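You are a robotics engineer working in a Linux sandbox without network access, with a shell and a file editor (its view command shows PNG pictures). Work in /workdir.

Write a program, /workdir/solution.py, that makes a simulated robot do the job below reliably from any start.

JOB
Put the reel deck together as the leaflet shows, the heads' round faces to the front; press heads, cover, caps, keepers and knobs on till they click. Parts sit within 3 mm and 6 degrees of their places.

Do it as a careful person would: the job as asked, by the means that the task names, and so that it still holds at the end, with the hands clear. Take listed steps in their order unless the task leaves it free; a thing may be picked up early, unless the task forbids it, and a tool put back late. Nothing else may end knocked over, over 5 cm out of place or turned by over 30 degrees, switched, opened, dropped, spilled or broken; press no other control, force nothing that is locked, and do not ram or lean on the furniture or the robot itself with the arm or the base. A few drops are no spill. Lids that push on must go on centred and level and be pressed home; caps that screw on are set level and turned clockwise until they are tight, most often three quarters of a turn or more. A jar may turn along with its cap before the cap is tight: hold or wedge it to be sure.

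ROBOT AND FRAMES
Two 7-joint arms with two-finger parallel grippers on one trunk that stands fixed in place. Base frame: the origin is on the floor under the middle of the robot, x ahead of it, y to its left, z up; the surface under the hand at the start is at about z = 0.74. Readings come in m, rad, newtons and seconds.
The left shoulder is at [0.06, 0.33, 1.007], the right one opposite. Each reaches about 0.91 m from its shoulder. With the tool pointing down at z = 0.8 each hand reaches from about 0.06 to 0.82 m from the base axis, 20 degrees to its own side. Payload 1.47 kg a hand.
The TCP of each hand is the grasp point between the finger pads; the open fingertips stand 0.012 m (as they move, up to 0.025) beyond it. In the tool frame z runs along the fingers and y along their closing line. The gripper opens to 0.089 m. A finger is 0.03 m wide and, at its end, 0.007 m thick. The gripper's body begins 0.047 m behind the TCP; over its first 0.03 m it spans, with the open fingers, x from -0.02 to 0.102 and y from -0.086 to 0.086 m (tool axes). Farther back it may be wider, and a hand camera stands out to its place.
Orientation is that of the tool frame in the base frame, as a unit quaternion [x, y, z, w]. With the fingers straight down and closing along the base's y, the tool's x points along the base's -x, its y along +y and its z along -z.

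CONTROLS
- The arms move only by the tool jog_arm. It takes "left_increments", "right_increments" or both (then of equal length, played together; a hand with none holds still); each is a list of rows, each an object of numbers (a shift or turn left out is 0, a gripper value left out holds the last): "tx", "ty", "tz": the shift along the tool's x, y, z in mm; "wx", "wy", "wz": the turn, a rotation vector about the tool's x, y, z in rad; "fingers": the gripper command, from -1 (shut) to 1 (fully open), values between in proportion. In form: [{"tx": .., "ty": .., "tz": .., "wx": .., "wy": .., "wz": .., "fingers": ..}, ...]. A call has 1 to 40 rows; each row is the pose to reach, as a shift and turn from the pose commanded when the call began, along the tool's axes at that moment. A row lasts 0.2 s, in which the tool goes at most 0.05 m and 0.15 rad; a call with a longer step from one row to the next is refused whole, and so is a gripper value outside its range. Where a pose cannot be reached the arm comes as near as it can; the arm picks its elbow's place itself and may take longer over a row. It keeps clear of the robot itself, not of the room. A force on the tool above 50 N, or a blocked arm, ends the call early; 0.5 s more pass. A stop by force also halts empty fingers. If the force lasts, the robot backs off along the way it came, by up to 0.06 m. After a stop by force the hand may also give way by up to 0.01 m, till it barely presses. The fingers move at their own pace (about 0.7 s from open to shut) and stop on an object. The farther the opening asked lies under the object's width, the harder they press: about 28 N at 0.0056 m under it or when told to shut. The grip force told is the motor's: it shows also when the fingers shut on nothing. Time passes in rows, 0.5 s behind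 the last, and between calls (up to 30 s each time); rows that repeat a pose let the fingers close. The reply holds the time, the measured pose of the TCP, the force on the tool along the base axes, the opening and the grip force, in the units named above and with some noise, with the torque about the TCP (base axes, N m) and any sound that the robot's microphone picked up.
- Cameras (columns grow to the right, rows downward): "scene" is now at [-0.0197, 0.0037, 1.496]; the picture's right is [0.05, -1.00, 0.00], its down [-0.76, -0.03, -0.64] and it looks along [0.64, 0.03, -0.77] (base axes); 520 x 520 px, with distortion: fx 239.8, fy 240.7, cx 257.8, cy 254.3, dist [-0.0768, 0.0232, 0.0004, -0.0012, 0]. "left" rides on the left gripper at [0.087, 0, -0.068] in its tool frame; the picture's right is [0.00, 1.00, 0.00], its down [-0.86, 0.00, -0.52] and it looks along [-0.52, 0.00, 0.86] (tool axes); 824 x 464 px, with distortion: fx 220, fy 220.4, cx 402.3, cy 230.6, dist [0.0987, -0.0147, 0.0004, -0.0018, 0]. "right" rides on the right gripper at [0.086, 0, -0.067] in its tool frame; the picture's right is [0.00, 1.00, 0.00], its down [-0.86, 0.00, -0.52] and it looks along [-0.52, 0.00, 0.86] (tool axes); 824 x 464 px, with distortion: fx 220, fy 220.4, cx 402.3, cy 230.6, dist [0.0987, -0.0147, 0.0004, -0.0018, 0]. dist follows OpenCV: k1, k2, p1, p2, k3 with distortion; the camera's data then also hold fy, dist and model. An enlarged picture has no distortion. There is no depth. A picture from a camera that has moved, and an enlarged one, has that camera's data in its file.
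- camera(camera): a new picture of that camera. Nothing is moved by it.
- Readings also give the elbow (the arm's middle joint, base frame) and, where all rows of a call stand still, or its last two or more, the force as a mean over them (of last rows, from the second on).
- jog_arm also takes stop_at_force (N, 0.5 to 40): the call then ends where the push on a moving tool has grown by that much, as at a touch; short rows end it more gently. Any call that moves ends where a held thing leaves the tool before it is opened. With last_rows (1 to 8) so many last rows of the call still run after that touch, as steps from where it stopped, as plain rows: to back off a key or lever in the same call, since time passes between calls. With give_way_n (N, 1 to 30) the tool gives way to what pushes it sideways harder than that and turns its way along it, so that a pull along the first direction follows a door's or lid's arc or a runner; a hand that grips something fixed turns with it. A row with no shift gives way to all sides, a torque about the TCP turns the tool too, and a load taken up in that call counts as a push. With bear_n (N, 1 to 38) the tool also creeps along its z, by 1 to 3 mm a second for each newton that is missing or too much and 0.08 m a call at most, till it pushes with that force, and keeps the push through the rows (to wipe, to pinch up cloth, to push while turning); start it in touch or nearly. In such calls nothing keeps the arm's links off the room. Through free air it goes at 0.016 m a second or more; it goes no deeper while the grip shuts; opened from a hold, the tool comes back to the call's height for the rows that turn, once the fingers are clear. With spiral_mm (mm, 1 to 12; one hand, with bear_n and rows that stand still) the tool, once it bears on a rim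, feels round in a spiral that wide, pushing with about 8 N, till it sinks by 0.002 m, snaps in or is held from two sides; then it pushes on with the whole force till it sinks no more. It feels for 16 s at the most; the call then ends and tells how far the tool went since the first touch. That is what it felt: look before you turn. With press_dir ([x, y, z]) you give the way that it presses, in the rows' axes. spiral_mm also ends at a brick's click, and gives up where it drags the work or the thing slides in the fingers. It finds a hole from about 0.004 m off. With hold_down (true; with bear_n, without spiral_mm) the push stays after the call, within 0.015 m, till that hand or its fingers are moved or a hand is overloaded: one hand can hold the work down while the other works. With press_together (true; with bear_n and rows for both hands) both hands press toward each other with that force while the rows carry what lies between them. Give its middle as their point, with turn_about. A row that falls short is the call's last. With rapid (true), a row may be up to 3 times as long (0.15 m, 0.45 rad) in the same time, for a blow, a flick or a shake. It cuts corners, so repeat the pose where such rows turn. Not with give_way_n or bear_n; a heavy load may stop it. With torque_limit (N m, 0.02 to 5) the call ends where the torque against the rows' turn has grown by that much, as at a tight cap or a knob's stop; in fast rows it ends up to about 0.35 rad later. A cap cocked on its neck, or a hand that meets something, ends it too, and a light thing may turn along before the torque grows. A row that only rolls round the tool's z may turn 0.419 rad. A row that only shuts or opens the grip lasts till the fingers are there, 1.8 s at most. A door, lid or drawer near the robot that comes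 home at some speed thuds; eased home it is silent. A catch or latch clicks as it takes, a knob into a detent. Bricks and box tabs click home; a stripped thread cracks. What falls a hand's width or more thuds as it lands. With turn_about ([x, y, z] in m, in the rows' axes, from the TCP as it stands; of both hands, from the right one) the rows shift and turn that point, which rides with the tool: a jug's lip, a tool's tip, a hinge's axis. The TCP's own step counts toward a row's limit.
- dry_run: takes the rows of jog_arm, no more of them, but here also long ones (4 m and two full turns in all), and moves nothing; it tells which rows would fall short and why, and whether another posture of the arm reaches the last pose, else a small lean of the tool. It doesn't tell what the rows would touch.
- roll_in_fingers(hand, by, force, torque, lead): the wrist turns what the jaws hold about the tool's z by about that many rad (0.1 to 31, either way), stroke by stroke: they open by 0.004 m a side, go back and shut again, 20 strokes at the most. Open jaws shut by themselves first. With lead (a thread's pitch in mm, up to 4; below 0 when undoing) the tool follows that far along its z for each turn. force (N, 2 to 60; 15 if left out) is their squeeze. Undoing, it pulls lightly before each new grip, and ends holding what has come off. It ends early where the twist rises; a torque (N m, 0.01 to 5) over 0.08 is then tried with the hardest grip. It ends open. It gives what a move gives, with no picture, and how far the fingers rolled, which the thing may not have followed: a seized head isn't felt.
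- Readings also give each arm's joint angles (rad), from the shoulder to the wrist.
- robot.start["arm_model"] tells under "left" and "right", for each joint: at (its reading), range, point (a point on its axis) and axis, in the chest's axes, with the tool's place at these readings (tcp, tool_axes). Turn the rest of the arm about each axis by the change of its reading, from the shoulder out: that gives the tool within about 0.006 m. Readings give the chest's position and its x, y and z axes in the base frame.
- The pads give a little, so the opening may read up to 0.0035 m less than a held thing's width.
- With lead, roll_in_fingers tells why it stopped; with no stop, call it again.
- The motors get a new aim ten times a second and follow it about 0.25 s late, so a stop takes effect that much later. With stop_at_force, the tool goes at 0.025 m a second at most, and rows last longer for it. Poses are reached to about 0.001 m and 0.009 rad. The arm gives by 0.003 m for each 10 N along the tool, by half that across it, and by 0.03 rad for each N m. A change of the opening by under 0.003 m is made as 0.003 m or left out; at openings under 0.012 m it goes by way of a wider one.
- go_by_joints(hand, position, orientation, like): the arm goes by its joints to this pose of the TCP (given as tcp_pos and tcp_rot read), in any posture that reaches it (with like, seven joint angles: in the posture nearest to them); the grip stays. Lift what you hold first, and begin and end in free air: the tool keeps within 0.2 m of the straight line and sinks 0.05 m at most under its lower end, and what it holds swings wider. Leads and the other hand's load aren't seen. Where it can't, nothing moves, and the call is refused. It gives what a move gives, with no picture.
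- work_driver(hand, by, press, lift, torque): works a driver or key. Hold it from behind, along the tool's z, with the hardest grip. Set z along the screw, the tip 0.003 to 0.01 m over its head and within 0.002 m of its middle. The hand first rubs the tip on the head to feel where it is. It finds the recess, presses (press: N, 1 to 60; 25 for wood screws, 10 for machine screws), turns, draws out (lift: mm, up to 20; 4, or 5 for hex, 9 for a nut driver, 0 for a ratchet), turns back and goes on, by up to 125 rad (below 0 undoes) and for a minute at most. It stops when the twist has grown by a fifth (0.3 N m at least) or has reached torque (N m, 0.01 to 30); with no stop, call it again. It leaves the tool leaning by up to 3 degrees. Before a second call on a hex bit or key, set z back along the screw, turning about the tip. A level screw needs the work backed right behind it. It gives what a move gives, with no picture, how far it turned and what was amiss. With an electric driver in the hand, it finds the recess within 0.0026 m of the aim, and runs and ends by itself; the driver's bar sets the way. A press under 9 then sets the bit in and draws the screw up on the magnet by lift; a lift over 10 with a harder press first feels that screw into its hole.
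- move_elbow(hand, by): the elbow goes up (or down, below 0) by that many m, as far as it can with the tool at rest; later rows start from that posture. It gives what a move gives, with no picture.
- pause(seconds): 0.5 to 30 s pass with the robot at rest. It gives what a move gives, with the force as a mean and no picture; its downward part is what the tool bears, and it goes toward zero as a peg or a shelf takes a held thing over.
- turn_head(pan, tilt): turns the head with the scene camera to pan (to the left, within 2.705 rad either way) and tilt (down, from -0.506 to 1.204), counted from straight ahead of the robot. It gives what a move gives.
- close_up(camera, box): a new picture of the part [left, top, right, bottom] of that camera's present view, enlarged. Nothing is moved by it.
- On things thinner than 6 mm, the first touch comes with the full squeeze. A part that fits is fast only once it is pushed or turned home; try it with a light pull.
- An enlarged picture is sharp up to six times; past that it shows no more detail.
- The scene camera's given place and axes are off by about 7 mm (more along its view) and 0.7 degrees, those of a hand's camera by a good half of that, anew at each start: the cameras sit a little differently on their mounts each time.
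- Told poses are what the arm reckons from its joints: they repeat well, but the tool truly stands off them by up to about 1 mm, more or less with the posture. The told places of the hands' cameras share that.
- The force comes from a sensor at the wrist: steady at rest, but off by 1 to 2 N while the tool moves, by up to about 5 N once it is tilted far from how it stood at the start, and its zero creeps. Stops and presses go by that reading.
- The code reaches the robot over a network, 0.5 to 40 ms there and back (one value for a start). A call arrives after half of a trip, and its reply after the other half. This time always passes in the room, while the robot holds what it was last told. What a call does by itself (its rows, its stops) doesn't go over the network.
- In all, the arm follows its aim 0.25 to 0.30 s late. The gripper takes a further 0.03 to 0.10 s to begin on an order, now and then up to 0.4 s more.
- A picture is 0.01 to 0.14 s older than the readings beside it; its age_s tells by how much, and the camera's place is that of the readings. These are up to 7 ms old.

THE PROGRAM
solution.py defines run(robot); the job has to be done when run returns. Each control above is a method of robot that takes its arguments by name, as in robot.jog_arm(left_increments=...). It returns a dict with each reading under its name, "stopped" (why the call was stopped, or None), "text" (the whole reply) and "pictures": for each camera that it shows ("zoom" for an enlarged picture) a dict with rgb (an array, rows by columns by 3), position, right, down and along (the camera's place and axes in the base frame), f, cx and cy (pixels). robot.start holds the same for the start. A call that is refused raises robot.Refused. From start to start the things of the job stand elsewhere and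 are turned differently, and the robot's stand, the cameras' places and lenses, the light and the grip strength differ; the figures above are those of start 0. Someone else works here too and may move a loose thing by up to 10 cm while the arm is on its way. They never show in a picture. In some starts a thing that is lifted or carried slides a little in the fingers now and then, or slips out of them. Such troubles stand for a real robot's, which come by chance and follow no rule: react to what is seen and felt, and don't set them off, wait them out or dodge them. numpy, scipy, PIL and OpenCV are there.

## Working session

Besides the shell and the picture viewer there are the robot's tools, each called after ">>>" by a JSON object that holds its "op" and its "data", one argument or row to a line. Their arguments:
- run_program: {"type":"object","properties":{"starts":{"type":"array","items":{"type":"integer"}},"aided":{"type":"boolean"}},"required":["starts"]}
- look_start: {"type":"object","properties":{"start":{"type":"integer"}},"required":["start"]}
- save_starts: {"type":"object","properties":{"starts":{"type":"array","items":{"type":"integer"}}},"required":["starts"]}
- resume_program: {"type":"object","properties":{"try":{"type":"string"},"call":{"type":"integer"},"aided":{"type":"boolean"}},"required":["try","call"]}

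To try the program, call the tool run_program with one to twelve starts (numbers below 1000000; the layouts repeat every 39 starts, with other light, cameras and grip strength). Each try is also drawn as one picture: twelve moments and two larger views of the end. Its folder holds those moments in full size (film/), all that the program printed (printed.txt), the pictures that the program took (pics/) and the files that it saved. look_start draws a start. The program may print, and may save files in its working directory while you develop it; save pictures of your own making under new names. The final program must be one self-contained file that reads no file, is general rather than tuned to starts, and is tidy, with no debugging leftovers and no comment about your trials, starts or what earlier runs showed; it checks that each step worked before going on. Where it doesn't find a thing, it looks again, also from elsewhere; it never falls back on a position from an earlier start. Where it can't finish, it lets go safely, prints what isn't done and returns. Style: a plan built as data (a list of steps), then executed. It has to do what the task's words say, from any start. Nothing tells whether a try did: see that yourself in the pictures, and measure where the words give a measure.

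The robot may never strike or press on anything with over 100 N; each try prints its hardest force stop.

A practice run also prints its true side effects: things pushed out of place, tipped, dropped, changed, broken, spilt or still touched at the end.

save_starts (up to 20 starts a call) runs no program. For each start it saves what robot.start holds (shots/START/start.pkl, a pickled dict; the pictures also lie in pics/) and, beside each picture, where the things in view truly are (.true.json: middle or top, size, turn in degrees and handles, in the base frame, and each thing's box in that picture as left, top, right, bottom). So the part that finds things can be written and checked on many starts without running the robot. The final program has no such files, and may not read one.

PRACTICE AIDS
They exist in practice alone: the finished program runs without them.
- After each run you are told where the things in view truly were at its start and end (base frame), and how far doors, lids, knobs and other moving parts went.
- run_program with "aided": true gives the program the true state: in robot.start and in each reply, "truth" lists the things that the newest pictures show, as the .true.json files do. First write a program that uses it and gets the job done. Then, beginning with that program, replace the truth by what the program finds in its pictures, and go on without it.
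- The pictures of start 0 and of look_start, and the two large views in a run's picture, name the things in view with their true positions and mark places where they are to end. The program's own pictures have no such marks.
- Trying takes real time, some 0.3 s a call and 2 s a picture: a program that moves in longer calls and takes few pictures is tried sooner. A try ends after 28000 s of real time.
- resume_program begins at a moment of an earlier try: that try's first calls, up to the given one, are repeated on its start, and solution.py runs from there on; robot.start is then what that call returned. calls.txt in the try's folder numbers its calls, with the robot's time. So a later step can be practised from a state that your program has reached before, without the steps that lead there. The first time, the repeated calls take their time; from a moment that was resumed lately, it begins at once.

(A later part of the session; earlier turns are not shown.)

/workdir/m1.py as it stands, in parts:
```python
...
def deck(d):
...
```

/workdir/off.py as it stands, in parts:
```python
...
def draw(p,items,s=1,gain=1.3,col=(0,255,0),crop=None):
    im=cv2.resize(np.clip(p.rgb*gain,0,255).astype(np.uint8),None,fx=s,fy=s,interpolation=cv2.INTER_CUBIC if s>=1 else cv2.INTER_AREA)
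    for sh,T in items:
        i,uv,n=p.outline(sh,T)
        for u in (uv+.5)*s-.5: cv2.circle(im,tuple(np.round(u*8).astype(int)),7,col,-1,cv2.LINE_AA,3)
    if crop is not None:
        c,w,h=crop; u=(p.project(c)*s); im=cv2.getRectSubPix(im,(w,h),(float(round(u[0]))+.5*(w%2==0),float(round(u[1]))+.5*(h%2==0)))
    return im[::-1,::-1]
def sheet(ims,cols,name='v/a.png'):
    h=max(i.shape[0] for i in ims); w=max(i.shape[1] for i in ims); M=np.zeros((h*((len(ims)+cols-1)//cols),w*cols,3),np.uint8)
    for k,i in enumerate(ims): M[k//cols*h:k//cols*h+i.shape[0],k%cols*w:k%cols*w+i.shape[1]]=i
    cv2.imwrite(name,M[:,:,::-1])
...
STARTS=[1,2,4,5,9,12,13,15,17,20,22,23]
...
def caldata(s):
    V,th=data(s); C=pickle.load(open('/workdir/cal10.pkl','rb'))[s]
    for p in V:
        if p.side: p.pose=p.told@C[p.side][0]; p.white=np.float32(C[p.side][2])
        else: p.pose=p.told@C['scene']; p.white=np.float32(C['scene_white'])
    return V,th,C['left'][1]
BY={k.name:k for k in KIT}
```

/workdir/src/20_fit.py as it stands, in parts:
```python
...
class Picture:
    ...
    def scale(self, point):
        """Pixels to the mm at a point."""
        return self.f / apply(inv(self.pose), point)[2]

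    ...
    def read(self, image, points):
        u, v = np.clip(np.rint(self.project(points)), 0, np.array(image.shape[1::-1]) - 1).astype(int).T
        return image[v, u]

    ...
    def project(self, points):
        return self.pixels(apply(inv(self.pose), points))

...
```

```bash
cd /workdir; cat dev/e4.py dev/e5.py t5.py t7.py; ls runs runs/009_start0; ls runs/010_start1
```

```text
def fly(arm, T):
    q, c = arm.chain.solve(T); assert np.isfinite(c[0]), pz(T)
    arm.swing_to(T, q[0])

def calibrate(rig, arm, deck):
    s = arm.sign; P = []
    pts = apply(deck, np.c_[oblong(200, 290), np.zeros(4)])
    for yaw, tilt in [(-160, 5), (-90, 10), (-20, 25), (50, 40), (100, 10)]:
        fly(arm, arm.facing(apply(deck, [-15, 0, 0]), 250, tool(s * yaw, tilt)))
        P.append(arm.look(pts))
    x, sup = fit(lambda x: [(p, p.told @ shift(*x[:3]) @ turn(*x[3:6]), DECK, moved(deck, x[6:])) for p in P], [6] * 3 + [1] * 3 + [2, 2, 1, .1, .1, 1], [8, 6, 5, 4, 3, 2, 1.5, 1, .7, .5, .5])
    log('cal', x, sup)
    arm.camera.fix = shift(*x[:3]) @ turn(*x[3:6]); return moved(deck, x[6:])

def place(rig, arm, deck, step, guess, yaw, yaw2, low, done):
    part = step.part; log('=====', part.name)
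    G = shift(z=low + fingertip(part.width)) @ tool(0)
    pose = guess @ turn(z=0)
    def hand(pose, yaw): return placed(tool(yaw), apply(pose, G[:3, 3]))
    arm.jog(placed(arm.pose, [*arm.pose[:2, 3], 940]), width=part.width + 8)
    fly(arm, placed(tool(yaw), [*pose[:2, 3], 940]))
    arm.jog(shift(z=35) @ hand(pose, yaw), rest=1)
    p = arm.look(apply(pose, part.shape.point))
    pose, sup = fit_pose([p], part.shape, pose, (2.5, 2, 1.5, 1, .6, .4, .4), (3, 3, .2, .3, .3, 5)); log('seen', pz(pose), sup)
    if not part.round: yaw += (heading(pose[:, 0]) - yaw + 45) % 90 - 45
    arm.jog(shift(z=12) @ hand(pose, yaw), hand(pose, yaw), step=12, rest=1)
    log('off', arm.pose[:3, 3] - hand(pose, yaw)[:3, 3])
    arm.grip(0)
    held = inv(arm.pose) @ pose
    arm.jog(placed(arm.pose, [*arm.pose[:2, 3], 940]))
    seat = deck @ shift(*step.seat)
    def goal(z, deck):
        s = deck @ shift(*step.seat[:2], z)
        T = s @ inv(held)
        if part.round: T = s @ turn(z=yaw2 - heading(T[:, 0])) @ inv(held)
        return T
    fly(arm, placed(goal(0, deck), [*goal(0, deck)[:2, 3], 940]))
    arm.jog(goal(step.entry + 6, deck), rest=1)
    p = arm.look(np.r_[around(apply(arm.pose @ held, [0, 0, 10]), 25), around(seat[:3, 3], 45), apply(arm.pose @ held, part.shape.point)])
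    pose2, sup = fit_pose([p], part.shape, p.hand @ held, (2, 1.5, 1, .6, .4, .4, .3), (3, 3, 3, 3, 3, 3))
    log('in hand free', pz(inv(p.hand) @ pose2) - pz(held), sup)
    pose2, sup = fit_pose([p], part.shape, p.hand @ held, (2, 1.5, 1, .6, .4, .4, .3), (3, 3, .15, 1, 1, 3))
    log('in hand', (inv(p.hand) @ pose2)[:3, 3] - held[:3, 3], turn_of(pose2 @ inv(p.hand @ held)), sup)
    held = inv(p.hand) @ pose2
    p.hidden_by += [(part.shape, pose2)] + done
    deck2, sup = fit_pose([p], DECK, deck, (1.5, 1, .6, .4, .3), (1, 1, .5, .1, .1, .3))
    log('deck', apply(deck2, step.seat) - apply(deck, step.seat), turn_of(deck2 @ inv(deck)), sup)
    arm.jog(goal(step.entry + 2, deck2), rest=1)
    log('off', arm.pose[:3, 3] - goal(step.entry + 2, deck2)[:3, 3])
    foot = lambda: apply(inv(deck2) @ arm.pose @ held, [0, 0, 0]) - step.seat
    r = arm.jog(goal(step.seat[2] - 2, deck2), step=3, stop_at_force=6); log('foot', foot())
    if foot()[2] > step.entry - step.seat[2] - 1.5:
        r = arm.jog(arm.pose, rest=2, bear_n=10, spiral_mm=2); log('foot', foot())
        r = arm.jog(goal(step.seat[2] - 2, deck2), step=3, stop_at_force=6); log('foot', foot())
    if part.clicks:
        for f in (10, 15, 20, 28):
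            r = arm.jog(arm.pose, rest=4, bear_n=f); log('foot', foot())
            if 'click' in r['text']: break
    p = arm.look(around(apply(arm.pose @ held, [0, 0, 10]), 30))
    arm.grip(arm.width + 5)
    arm.jog(shift(z=35) @ arm.pose, rest=1)
    p = arm.look(np.r_[around(apply(seat, [0, 0, 10]), 30), apply(seat, part.shape.point)])
    p.hidden_by += done
    pose, sup = fit_pose([p], part.shape, deck2 @ shift(*step.seat), (3, 2, 1.5, 1, .6, .4, .4), (.2, .2, 5, 1, 1, 1)); log('ends', pz(inv(deck2) @ pose)[:3] - step.seat, sup)
    done.append((part.shape, pose))

def run(robot):
    rig = Rig(robot); L, R = rig.arms
    park = lambda a: (a.jog(placed(a.pose, [*a.pose[:2, 3], max(960, a.pose[2, 3])])), fly(a, placed(tool(0), [300, 550 * a.sign, 1050])))
    deck = shift(590.5, 15, 795) @ turn(z=-.6); done = []
    park(L); dR = calibrate(rig, R, deck)
    place(rig, R, dR, PLAN[2], shift(531.5, -276.5, 751), 0, 0, 21, done)
    place(rig, R, dR, PLAN[3], shift(448, -351, 749) @ turn(z=1), 90, 90, 12, done)
    park(R); dL = calibrate(rig, L, deck)
    place(rig, L, dL, PLAN[5], shift(487, 416, 749), -90, -90, 1.5, done)
    place(rig, L, dL, PLAN[8], shift(500, 332, 749), -120, -90, 3, done)
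    place(rig, L, dL, PLAN[10], shift(656.5, 218, 749), -90, -90, 2.5, done)
    place(rig, L, dL, PLAN[12], shift(646, 369.5, 749), -90, -90, 13, done)
    place(rig, L, dL, PLAN[14], shift(591.5, 270, 749), -90, -90, 4, done)
    place(rig, L, dL, PLAN[16], shift(515, 295, 749), -100, -120, 4, done)

def fly(arm, T):
    q, c = arm.chain.solve(T); assert np.isfinite(c[0]), pz(T)
    arm.swing_to(T, q[0])

def best_view(arm, point, dist, options):
    Ts = np.array([arm.facing(point, dist, tool(y, t)) for y, t, c in options])
    q, c = arm.chain.solve(Ts); c = c + [o[2] for o in options]; k = c.argmin()
    if not np.isfinite(c[k]): return False
    arm.swing_to(Ts[k], q[k]); arm.jog(arm.pose, rest=1); return True

def run(robot):
    rig = Rig(robot); L, R = rig.arms; out = []
    def keep(tag, p, arm=None):
        out.append(dict(tag=tag, f=p.f, centre=p.centre, told=p.told, png=cv2.imencode('.png', p.rgb)[1], truth=rig.state.get('truth'),
                        hand=getattr(p, 'hand', None), width=arm and arm.width, side=arm and arm.side))
    park = lambda a: fly(a, placed(tool(0), [300, 550 * a.sign, 1050]))
    th = robot.start['truth']; th = th['things'] if isinstance(th, dict) else th
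    d = [t for t in th if t['name'] == 'reel deck'][0]
    deck = shift(d['centre'][0] * 1000, d['centre'][1] * 1000, 795)
    park(L); park(R)
    eye = Camera.told(rig.scene.lens)
    keep('wide', rig.scene.take(eye, np.c_[oblong(520, 760, (650, 0)), [795] * 4]))
    things = {}
    for y in (430, 160, -160, -430):
        for x in (-120, 110):
            keep('tile', rig.scene.take(eye, apply(deck, np.c_[oblong(250, 290, (x, y)), [-45] * 4])))
            th = rig.state['truth']; th = th['things'] if isinstance(th, dict) else th
            for t in th: things[(t['name'], round(t['centre'][0], 2), round(t['centre'][1], 2))] = t
    for arm in rig.arms:
        pts = apply(deck, np.c_[oblong(200, 290), np.zeros(4)])
        for yaw, tilt in [(100, 10), (50, 40), (-20, 25), (-90, 10), (-160, 5)]:
            if best_view(arm, apply(deck, [-15, 0, 0]), 250, [(arm.sign * yaw + a, tilt + b, abs(a) / 30 + abs(b) / 20) for a in (-30, -15, 0, 15, 30) for b in range(-30, 31, 10)]):
                keep('cal', arm.look(pts), arm)
        mine = [t for t in things.values() if (t['centre'][1] * 1000 - deck[1, 3]) * arm.sign > 150 and t['centre'][2] < .78 and any(t['name'] == k.name for k in KIT)]
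        mine.sort(key=lambda t: -abs(t.get('tilt', t.get('tilt_deg', 0)) or 0) - np.random.rand())
        arm.jog(placed(arm.pose, [*arm.pose[:2, 3], 980]), width=40)
        for t in mine[:3]:
            c = np.array(t['centre']) * 1000
            for want in (0, 25):
                if best_view(arm, c, 200, [(y, b, abs(b - want) / 20 + abs((y + arm.sign * (90 + 2 * want) + 180) % 360 - 180) / 90) for y in range(0, 360, 20) for b in (-20, -10, 0, 10, 25)]):
                    keep('near ' + t['name'], arm.look(around(c, 75)), arm); out[-1]['at'] = c
        arm.jog(placed(arm.pose, [*arm.pose[:2, 3], 980])); park(arm)
    pickle.dump(dict(views=out, things=list(things.values()), mounts=[a.mount for a in rig.arms]), open('data.pkl', 'wb'))
exec(open('off.py').read())
import time
def plate_colour(p,deck):
    pts=apply(deck,grid(95,10)); return np.median(p.read(p.rgb,pts[p.shows(pts)]),axis=0)
out={}
for s in STARTS:
    V,th=data(s); d=[t for t in th if t['name']=='reel deck'][0]; t0=time.time()
    p=V[0]; px=p.rgb.reshape(-1,3); lo=px.min(1); p.white=np.float32(np.median(px[(lo>np.percentile(lo,90))],axis=0))
    c=np.array([650,0,DECK_TOP]); q=p.coarse(c,5)
    (sc,T),=search(q,CASE,[shift(*c)@turn(z=a) for a in range(0,180,4)],grid(220,6))
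    T,_=fit_pose([p],CASE,T,(8,6,4,3,2),(10,10,.1,.1,.1,5))
    res=[]
    for a in (0,180):
        D,sup=fit_pose([p],DECK,T@turn(z=a),(4,3,2,2),(5,5,.1,.1,.1,2)); res.append((p.match(DECK,D,samples=600)[0],sup,D))
    deck=max(res,key=lambda r:r[0])[2]; w=plate_colour(p,deck)
    print(s,round(sc,2),[(round(r[0],2),round(r[1],2)) for r in res],deck[:2,3]-np.array(d['centre'][:2])*1000,round(heading(deck[:,0])-90-d['yaw'],1),p.white,w,round(time.time()-t0,1))
    o=out[s]=dict(scene_white=w)
    for side in('left','right'):
        P=[v for v in V if v.tag=='cal' and v.side==side]; t0=time.time()
        white=np.median([plate_colour(p,deck) for p in P],axis=0); D=[]
        for p in P:
            p.white=np.float32(white); q=p.coarse(deck[:3,3],2.)
            (sc,T),=search(q,DECK,[deck],grid(30,2)); D.append(T[:3,3])
        D0=placed(deck,np.mean(D,0))
        x,sup=fit(lambda x:[(p,p.told@corr(x),DECK,moved(D0,x[6:])) for p in P],[6]*3+[1]*3+[6,6,1,.1,.1,1],[10,8,6,5,4,3,2,1.5,1,.7,.5,.5])
        D1=moved(D0,x[6:]); r=[]
        for p in P:
            T,u=fit_pose([p],DECK,D1,(1.5,1,.6,.4),(1,1,1,.01,.01,.01)); r.append(np.linalg.norm(T[:3,3]-D1[:3,3]))
        print('   ',side,len(P),np.ptp(D,axis=0)[:2],x[:6],round(sup,2),D1[:3,3]-[d['centre'][0]*1000,d['centre'][1]*1000,795],round(heading(D1[:,0])-90-d['yaw'],1),np.array(r),white,round(time.time()-t0,1))
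        o[side]=(corr(x),D1,white)
    p=V[0]; D1=o['left'][1]
    x,sup=fit(lambda x:[(p,p.told@corr(x),DECK,D1)],[5,5,8,1,1,1],[25,18,12,8,6,4,3,2,2]); o['scene']=corr(x); print('    scene',x,round(sup,2))
pickle.dump(out,open('cal10.pkl','wb'))
exec(open('off.py').read())
S={}
def add(k,p,pts):
    pts=pts[p.shows(pts)]
    if len(pts)<3: return
    c=p.read(p.rgb,pts)/p.white; l=np.log(c+.04); S.setdefault(k,[]).append(np.c_[l[:,0]-l[:,1],l[:,2]-l[:,1],c.max(1)][np.random.permutation(len(c))[:25]])
for s in STARTS:
    V,th,deck=caldata(s)
    for p in V[1:]:
        if p.tag=='cal':
            f=DECK.seen_faces(apply(inv(deck),p.pose[:3,3]))
            for k in('red','blue'): add('deck '+k,p,apply(deck,DECK.spot[f][DECK.paint[f]==k]))
            continue
        for t in th:
            if t['name'] not in BY or t['tilt'] not in(0,180): continue
            part=BY[t['name']]; c=np.array(t['centre'])*1000
            if not p.shows(c[None],40)[0] or not part.round: continue
            T=shift(*c)@turn(x=t['tilt'])@shift(z=-part.height/2)
            T,sup=fit_pose([p],part.shape,T,(4,3,2,1.5,1),(4,4,.1,.1,.1,.1))
            if sup<.3: continue
            f=part.shape.seen_faces(apply(inv(T),p.pose[:3,3]))
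            for k in set(part.shape.paint[f])-{'any'}: add(t['name']+' '+k,p,apply(T,part.shape.spot[f][part.shape.paint[f]==k]))
        G=grid(600,14)
        R=np.array([t['centre'] for t in th if t['name'] in('full reel','empty reel')])*1000
        for r in R:
            P=G+[*r[:2],749]; P=P[(np.abs(P[:,1]-r[1]+np.sign(r[1])*50)<70)&(P[:,0]<r[0]-70)&(P[:,0]>r[0]-200)]; add('mat',p,P)
            P=G+[*r[:2],740]; P=P[(np.abs(P[:,1]-r[1]-np.sign(r[1])*170)<35)&(np.abs(P[:,0]-r[0]+50)<120)]; add('wood',p,P)
for k in sorted(S):
    x=np.concatenate(S[k]); q=np.percentile(x,[3,15,50,85,97],axis=0); print('%-22s'%k,len(x),'a',q[:,0],'b',q[:,1],'L',q[:,2])
runs:
002_start0
004_start1
004_start10
004_start11
004_start12
004_start2
004_start3
004_start4
004_start5
004_start6
004_start7
004_start8
004_start9
005_start0
006_start0
007_start0
008_start0
009_start0
010_start1
010_start12
010_start13
010_start15
010_start17
010_start2
010_start20
010_start22
010_start23
010_start4
010_start5
010_start9

runs/009_start0:
calls.txt
film
film.png
log.txt
pics
printed.txt
solution.py
calls.txt
data.pkl
film
film.png
log.txt
pics
printed.txt
solution.py
```

View /workdir/start0/pics/000_scene.png

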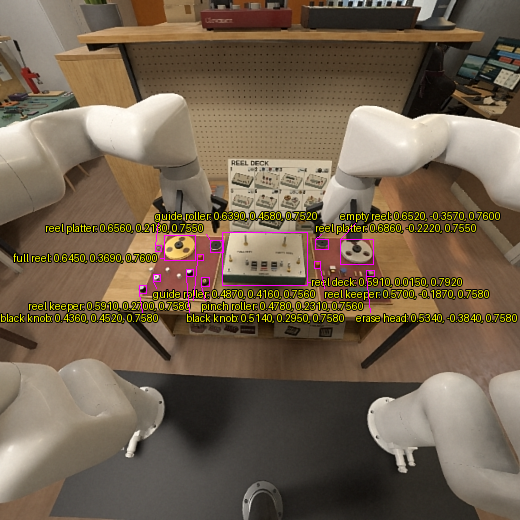

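```bash
cd /workdir; cat > t11.py <<'E'
exec(open('off.py').read())
s=int(sys.argv[1]); V,th,deck=caldata(s)
T=V[1:9]
ims=[T[2*k+1].rgb for k in range(4)]+[T[2*k].rgb for k in range(4)]
sheet([cv2.resize(i,None,fx=.9,fy=.9,interpolation=cv2.INTER_AREA) for i in ims],4)
print([ (p.rgb.shape,round(p.scale(deck[:3,3]),2)) for p in T])
N=[p for p in V if p.tag.startswith('near')]
print([(p.tag,p.rgb.shape,round(p.scale(p.at),2)) for p in N])
sheet([cv2.resize(p.rgb[::-1,::-1],None,fx=.6,fy=.6,interpolation=cv2.INTER_AREA) for p in N],4,'v/b.png')
E
python t11.py 13
```

```text
[((520, 520, 3), np.float64(1.37)), ((520, 520, 3), np.float64(1.63)), ((520, 520, 3), np.float64(1.51)), ((520, 520, 3), np.float64(1.68)), ((520, 520, 3), np.float64(1.44)), ((520, 520, 3), np.float64(1.7)), ((520, 520, 3), np.float64(1.33)), ((520, 520, 3), np.float64(1.57))]
[('near black knob', (460, 824, 3), np.float64(3.12)), ('near black knob', (460, 824, 3), np.float64(3.44)), ('near roller cap', (460, 824, 3), np.float64(3.13)), ('near roller cap', (460, 824, 3), np.float64(3.89)), ('near reel keeper', (460, 824, 3), np.float64(3.12)), ('near reel keeper', (460, 824, 3), np.float64(3.89)), ('near reel keeper', (460, 824, 3), np.float64(3.2)), ('near reel keeper', (460, 824, 3), np.float64(3.53)), ('near erase head', (460, 824, 3), np.float64(3.21)), ('near erase head', (460, 824, 3), np.float64(3.53)), ('near reel platter', (460, 824, 3), np.float64(3.22)), ('near reel platter', (460, 824, 3), np.float64(3.12))]
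```

View /workdir/v/a.png

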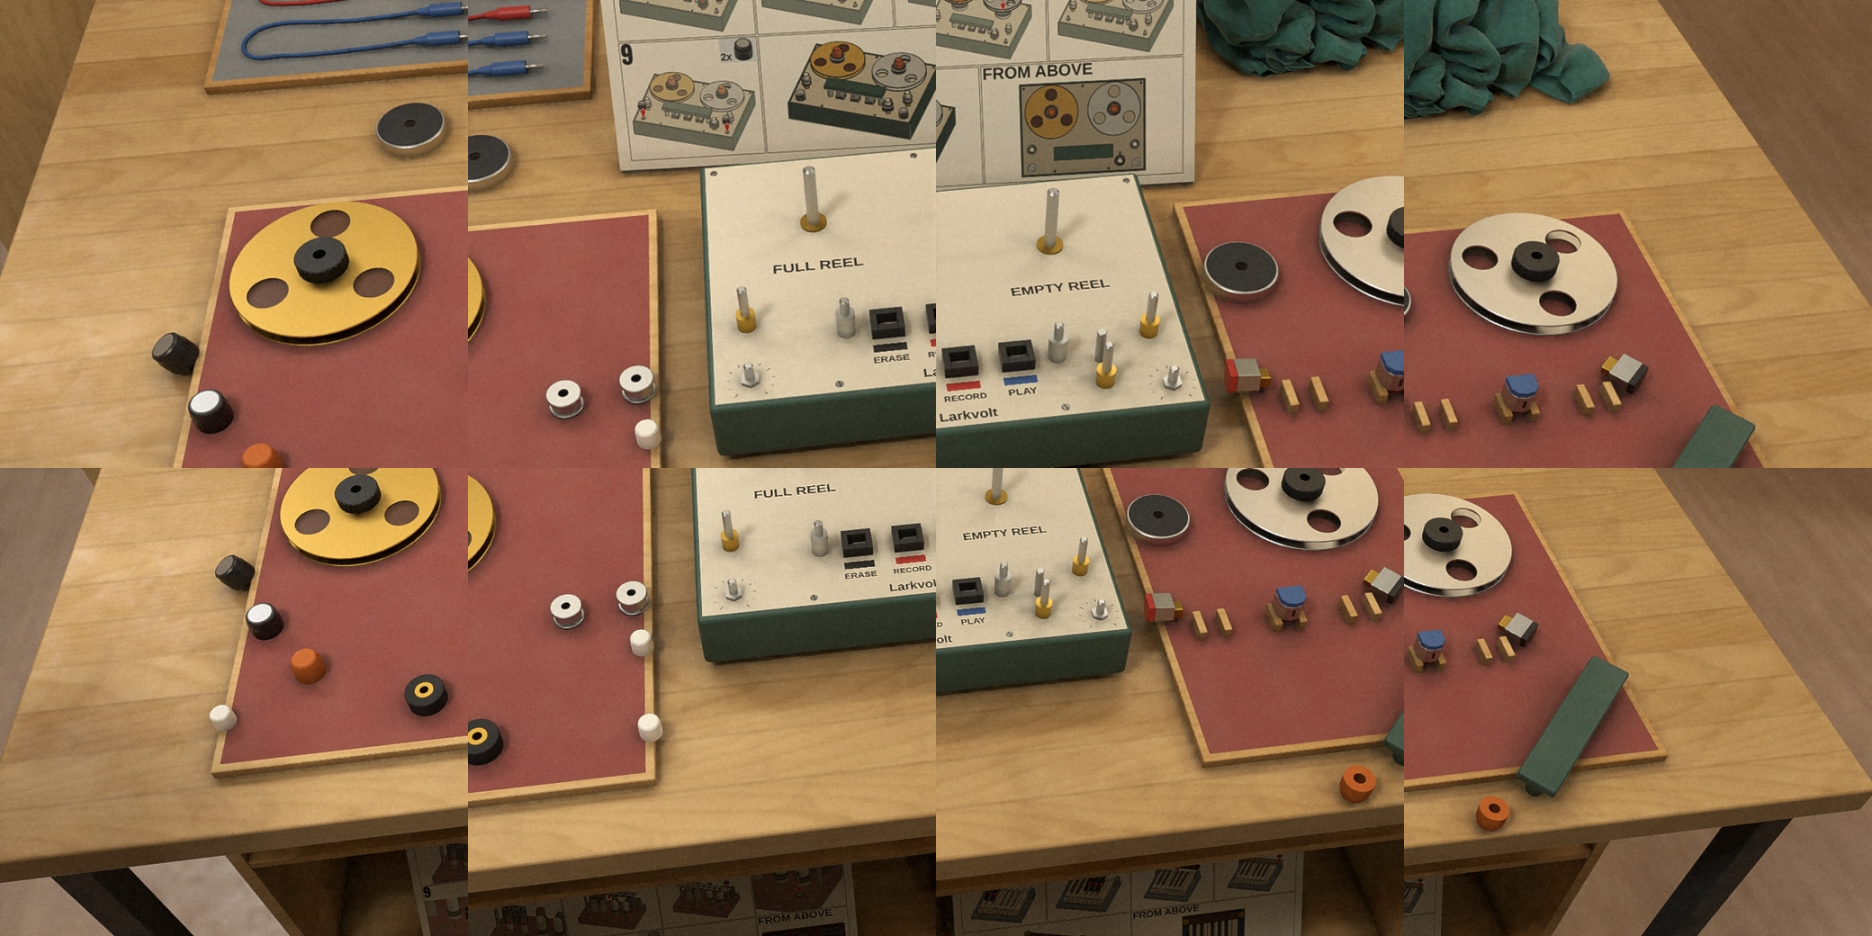

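View /workdir/v/b.png

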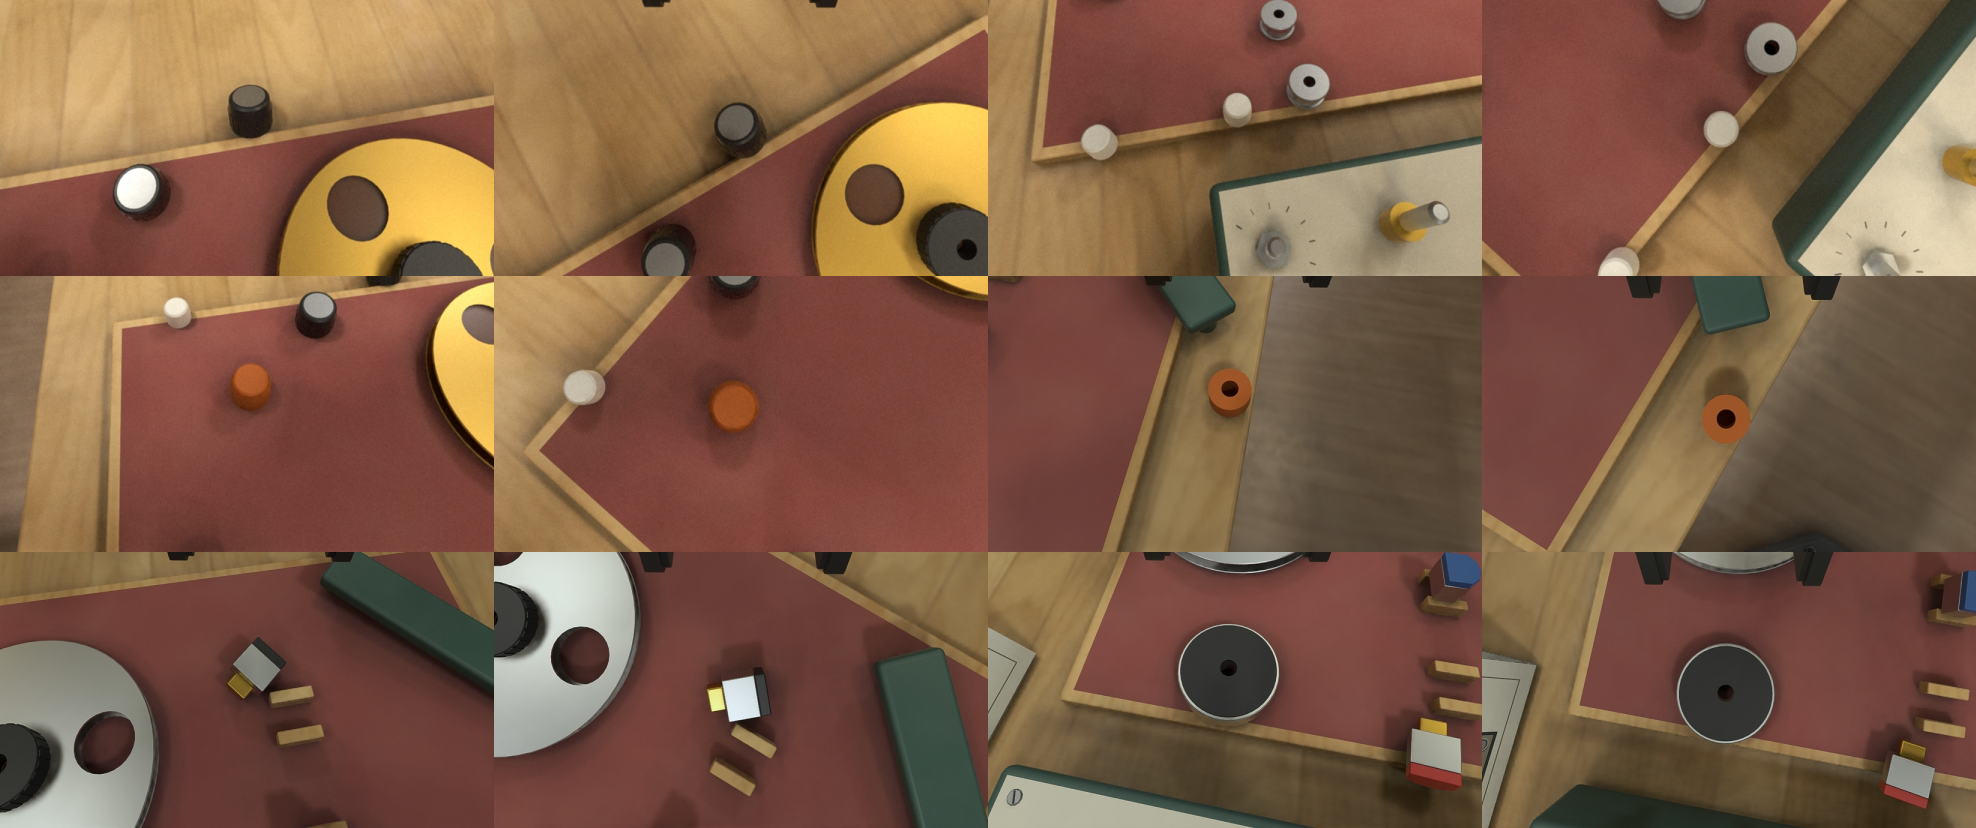

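```bash
cd /workdir; export OMP_NUM_THREADS=1 OPENBLAS_NUM_THREADS=1; cat > t11.py <<'E'
exec(open('off.py').read())
ims=[]
for s in STARTS:
    V,th,deck=caldata(s)
    for name in('full reel','empty reel'):
        c=np.array([t['centre'] for t in th if t['name']==name][0])*1000
        p=min(V[1:9],key=lambda p:np.linalg.norm(p.project(c)-260))
        ims.append(draw(p,[],.7,1,crop=(c,160,130))[::-1,::-1])
    print(s,[ (t['name'],np.round(t['centre'],3).tolist(),t['size'],t['yaw']) for t in th if t['name'] not in BY and t['name']!='reel deck'])
sheet(ims,8)
E
python t11.py; python t7.py
```

```text
1 []
2 []
4 []
5 []
9 []
12 []
13 []
15 []
17 []
20 []
22 []
23 []
black knob black       1551 a [-0.03  0.03  0.31  0.49  0.7 ] b [-0.27 -0.11 -0.01  0.07  0.11] L [0.09 0.12 0.18 0.27 0.38]
black knob metal       1426 a [-0.11 -0.08 -0.06 -0.04 -0.01] b [0.04 0.09 0.13 0.15 0.18] L [0.54 0.93 1.27 1.49 1.72]
deck blue              1428 a [-0.38 -0.36 -0.31 -0.25 -0.15] b [0.27 0.41 0.46 0.49 0.51] L [0.4  0.49 0.66 0.77 0.86]
deck red               1428 a [0.53 0.75 0.85 0.92 0.99] b [-0.11 -0.06 -0.01  0.02  0.05] L [0.48 0.57 0.72 0.81 0.89]
empty reel black       1000 a [-0.04 -0.02  0.02  0.08  0.21] b [-0.16 -0.05  0.01  0.05  0.08] L [0.02 0.09 0.26 0.33 0.39]
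empty reel metal       989 a [-0.06 -0.03  0.01  0.05  0.39] b [-0.09 -0.03  0.01  0.07  0.11] L [0.14 0.52 0.89 1.06 1.26]
full reel black        875 a [-0.06 -0.04 -0.01  0.24  0.42] b [-0.79 -0.34  0.08  0.11  0.14] L [0.02 0.11 0.32 0.47 0.64]
full reel brass        871 a [-0.06  0.03  0.14  0.22  0.63] b [-1.03 -0.64 -0.53 -0.22  0.08] L [0.13 0.52 1.02 1.2  1.33]
guide roller black     432 a [-0.11 -0.03  0.09  0.44  0.75] b [-0.33 -0.17 -0.02  0.12  0.23] L [0.01 0.05 0.11 0.21 0.36]
guide roller metal     1800 a [-0.09 -0.06 -0.04  0.2   0.39] b [-0.03  0.04  0.1   0.14  0.16] L [0.35 0.42 0.95 1.34 1.48]
mat                    4835 a [-0.1   0.43  0.48  0.51  0.54] b [-0.31 -0.02  0.01  0.04  0.09] L [0.3  0.49 0.62 0.71 0.83]
pinch roller black     625 a [-0.05 -0.03  0.03  0.34  0.8 ] b [-0.52 -0.14  0.03  0.09  0.12] L [0.05 0.09 0.2  0.31 0.34]
pinch roller brass     175 a [-0.05 -0.04  0.12  0.2   0.23] b [-0.84 -0.75 -0.61 -0.31 -0.09] L [0.58 0.68 1.02 1.12 1.26]
reel keeper orange     2073 a [0.49 0.53 0.59 0.66 0.71] b [-0.88 -0.75 -0.63 -0.49 -0.39] L [0.36 0.46 0.67 0.89 0.97]
reel platter black     1475 a [-0.05 -0.03 -0.01  0.01  0.04] b [0.03 0.05 0.08 0.1  0.12] L [0.25 0.27 0.3  0.33 0.37]
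reel platter metal     701 a [0.15 0.17 0.42 0.5  0.54] b [-0.31 -0.27 -0.04  0.01  0.04] L [0.32 0.35 0.42 0.53 0.61]
roller cap white       2522 a [-0.06 -0.04  0.04  0.11  0.15] b [-0.09 -0.01  0.05  0.09  0.11] L [0.53 0.64 0.85 1.28 1.45]
wood                   1739 a [0.1  0.12 0.15 0.19 0.21] b [-0.36 -0.32 -0.25 -0.18 -0.12] L [0.73 0.78 0.9  1.02 1.14]
```

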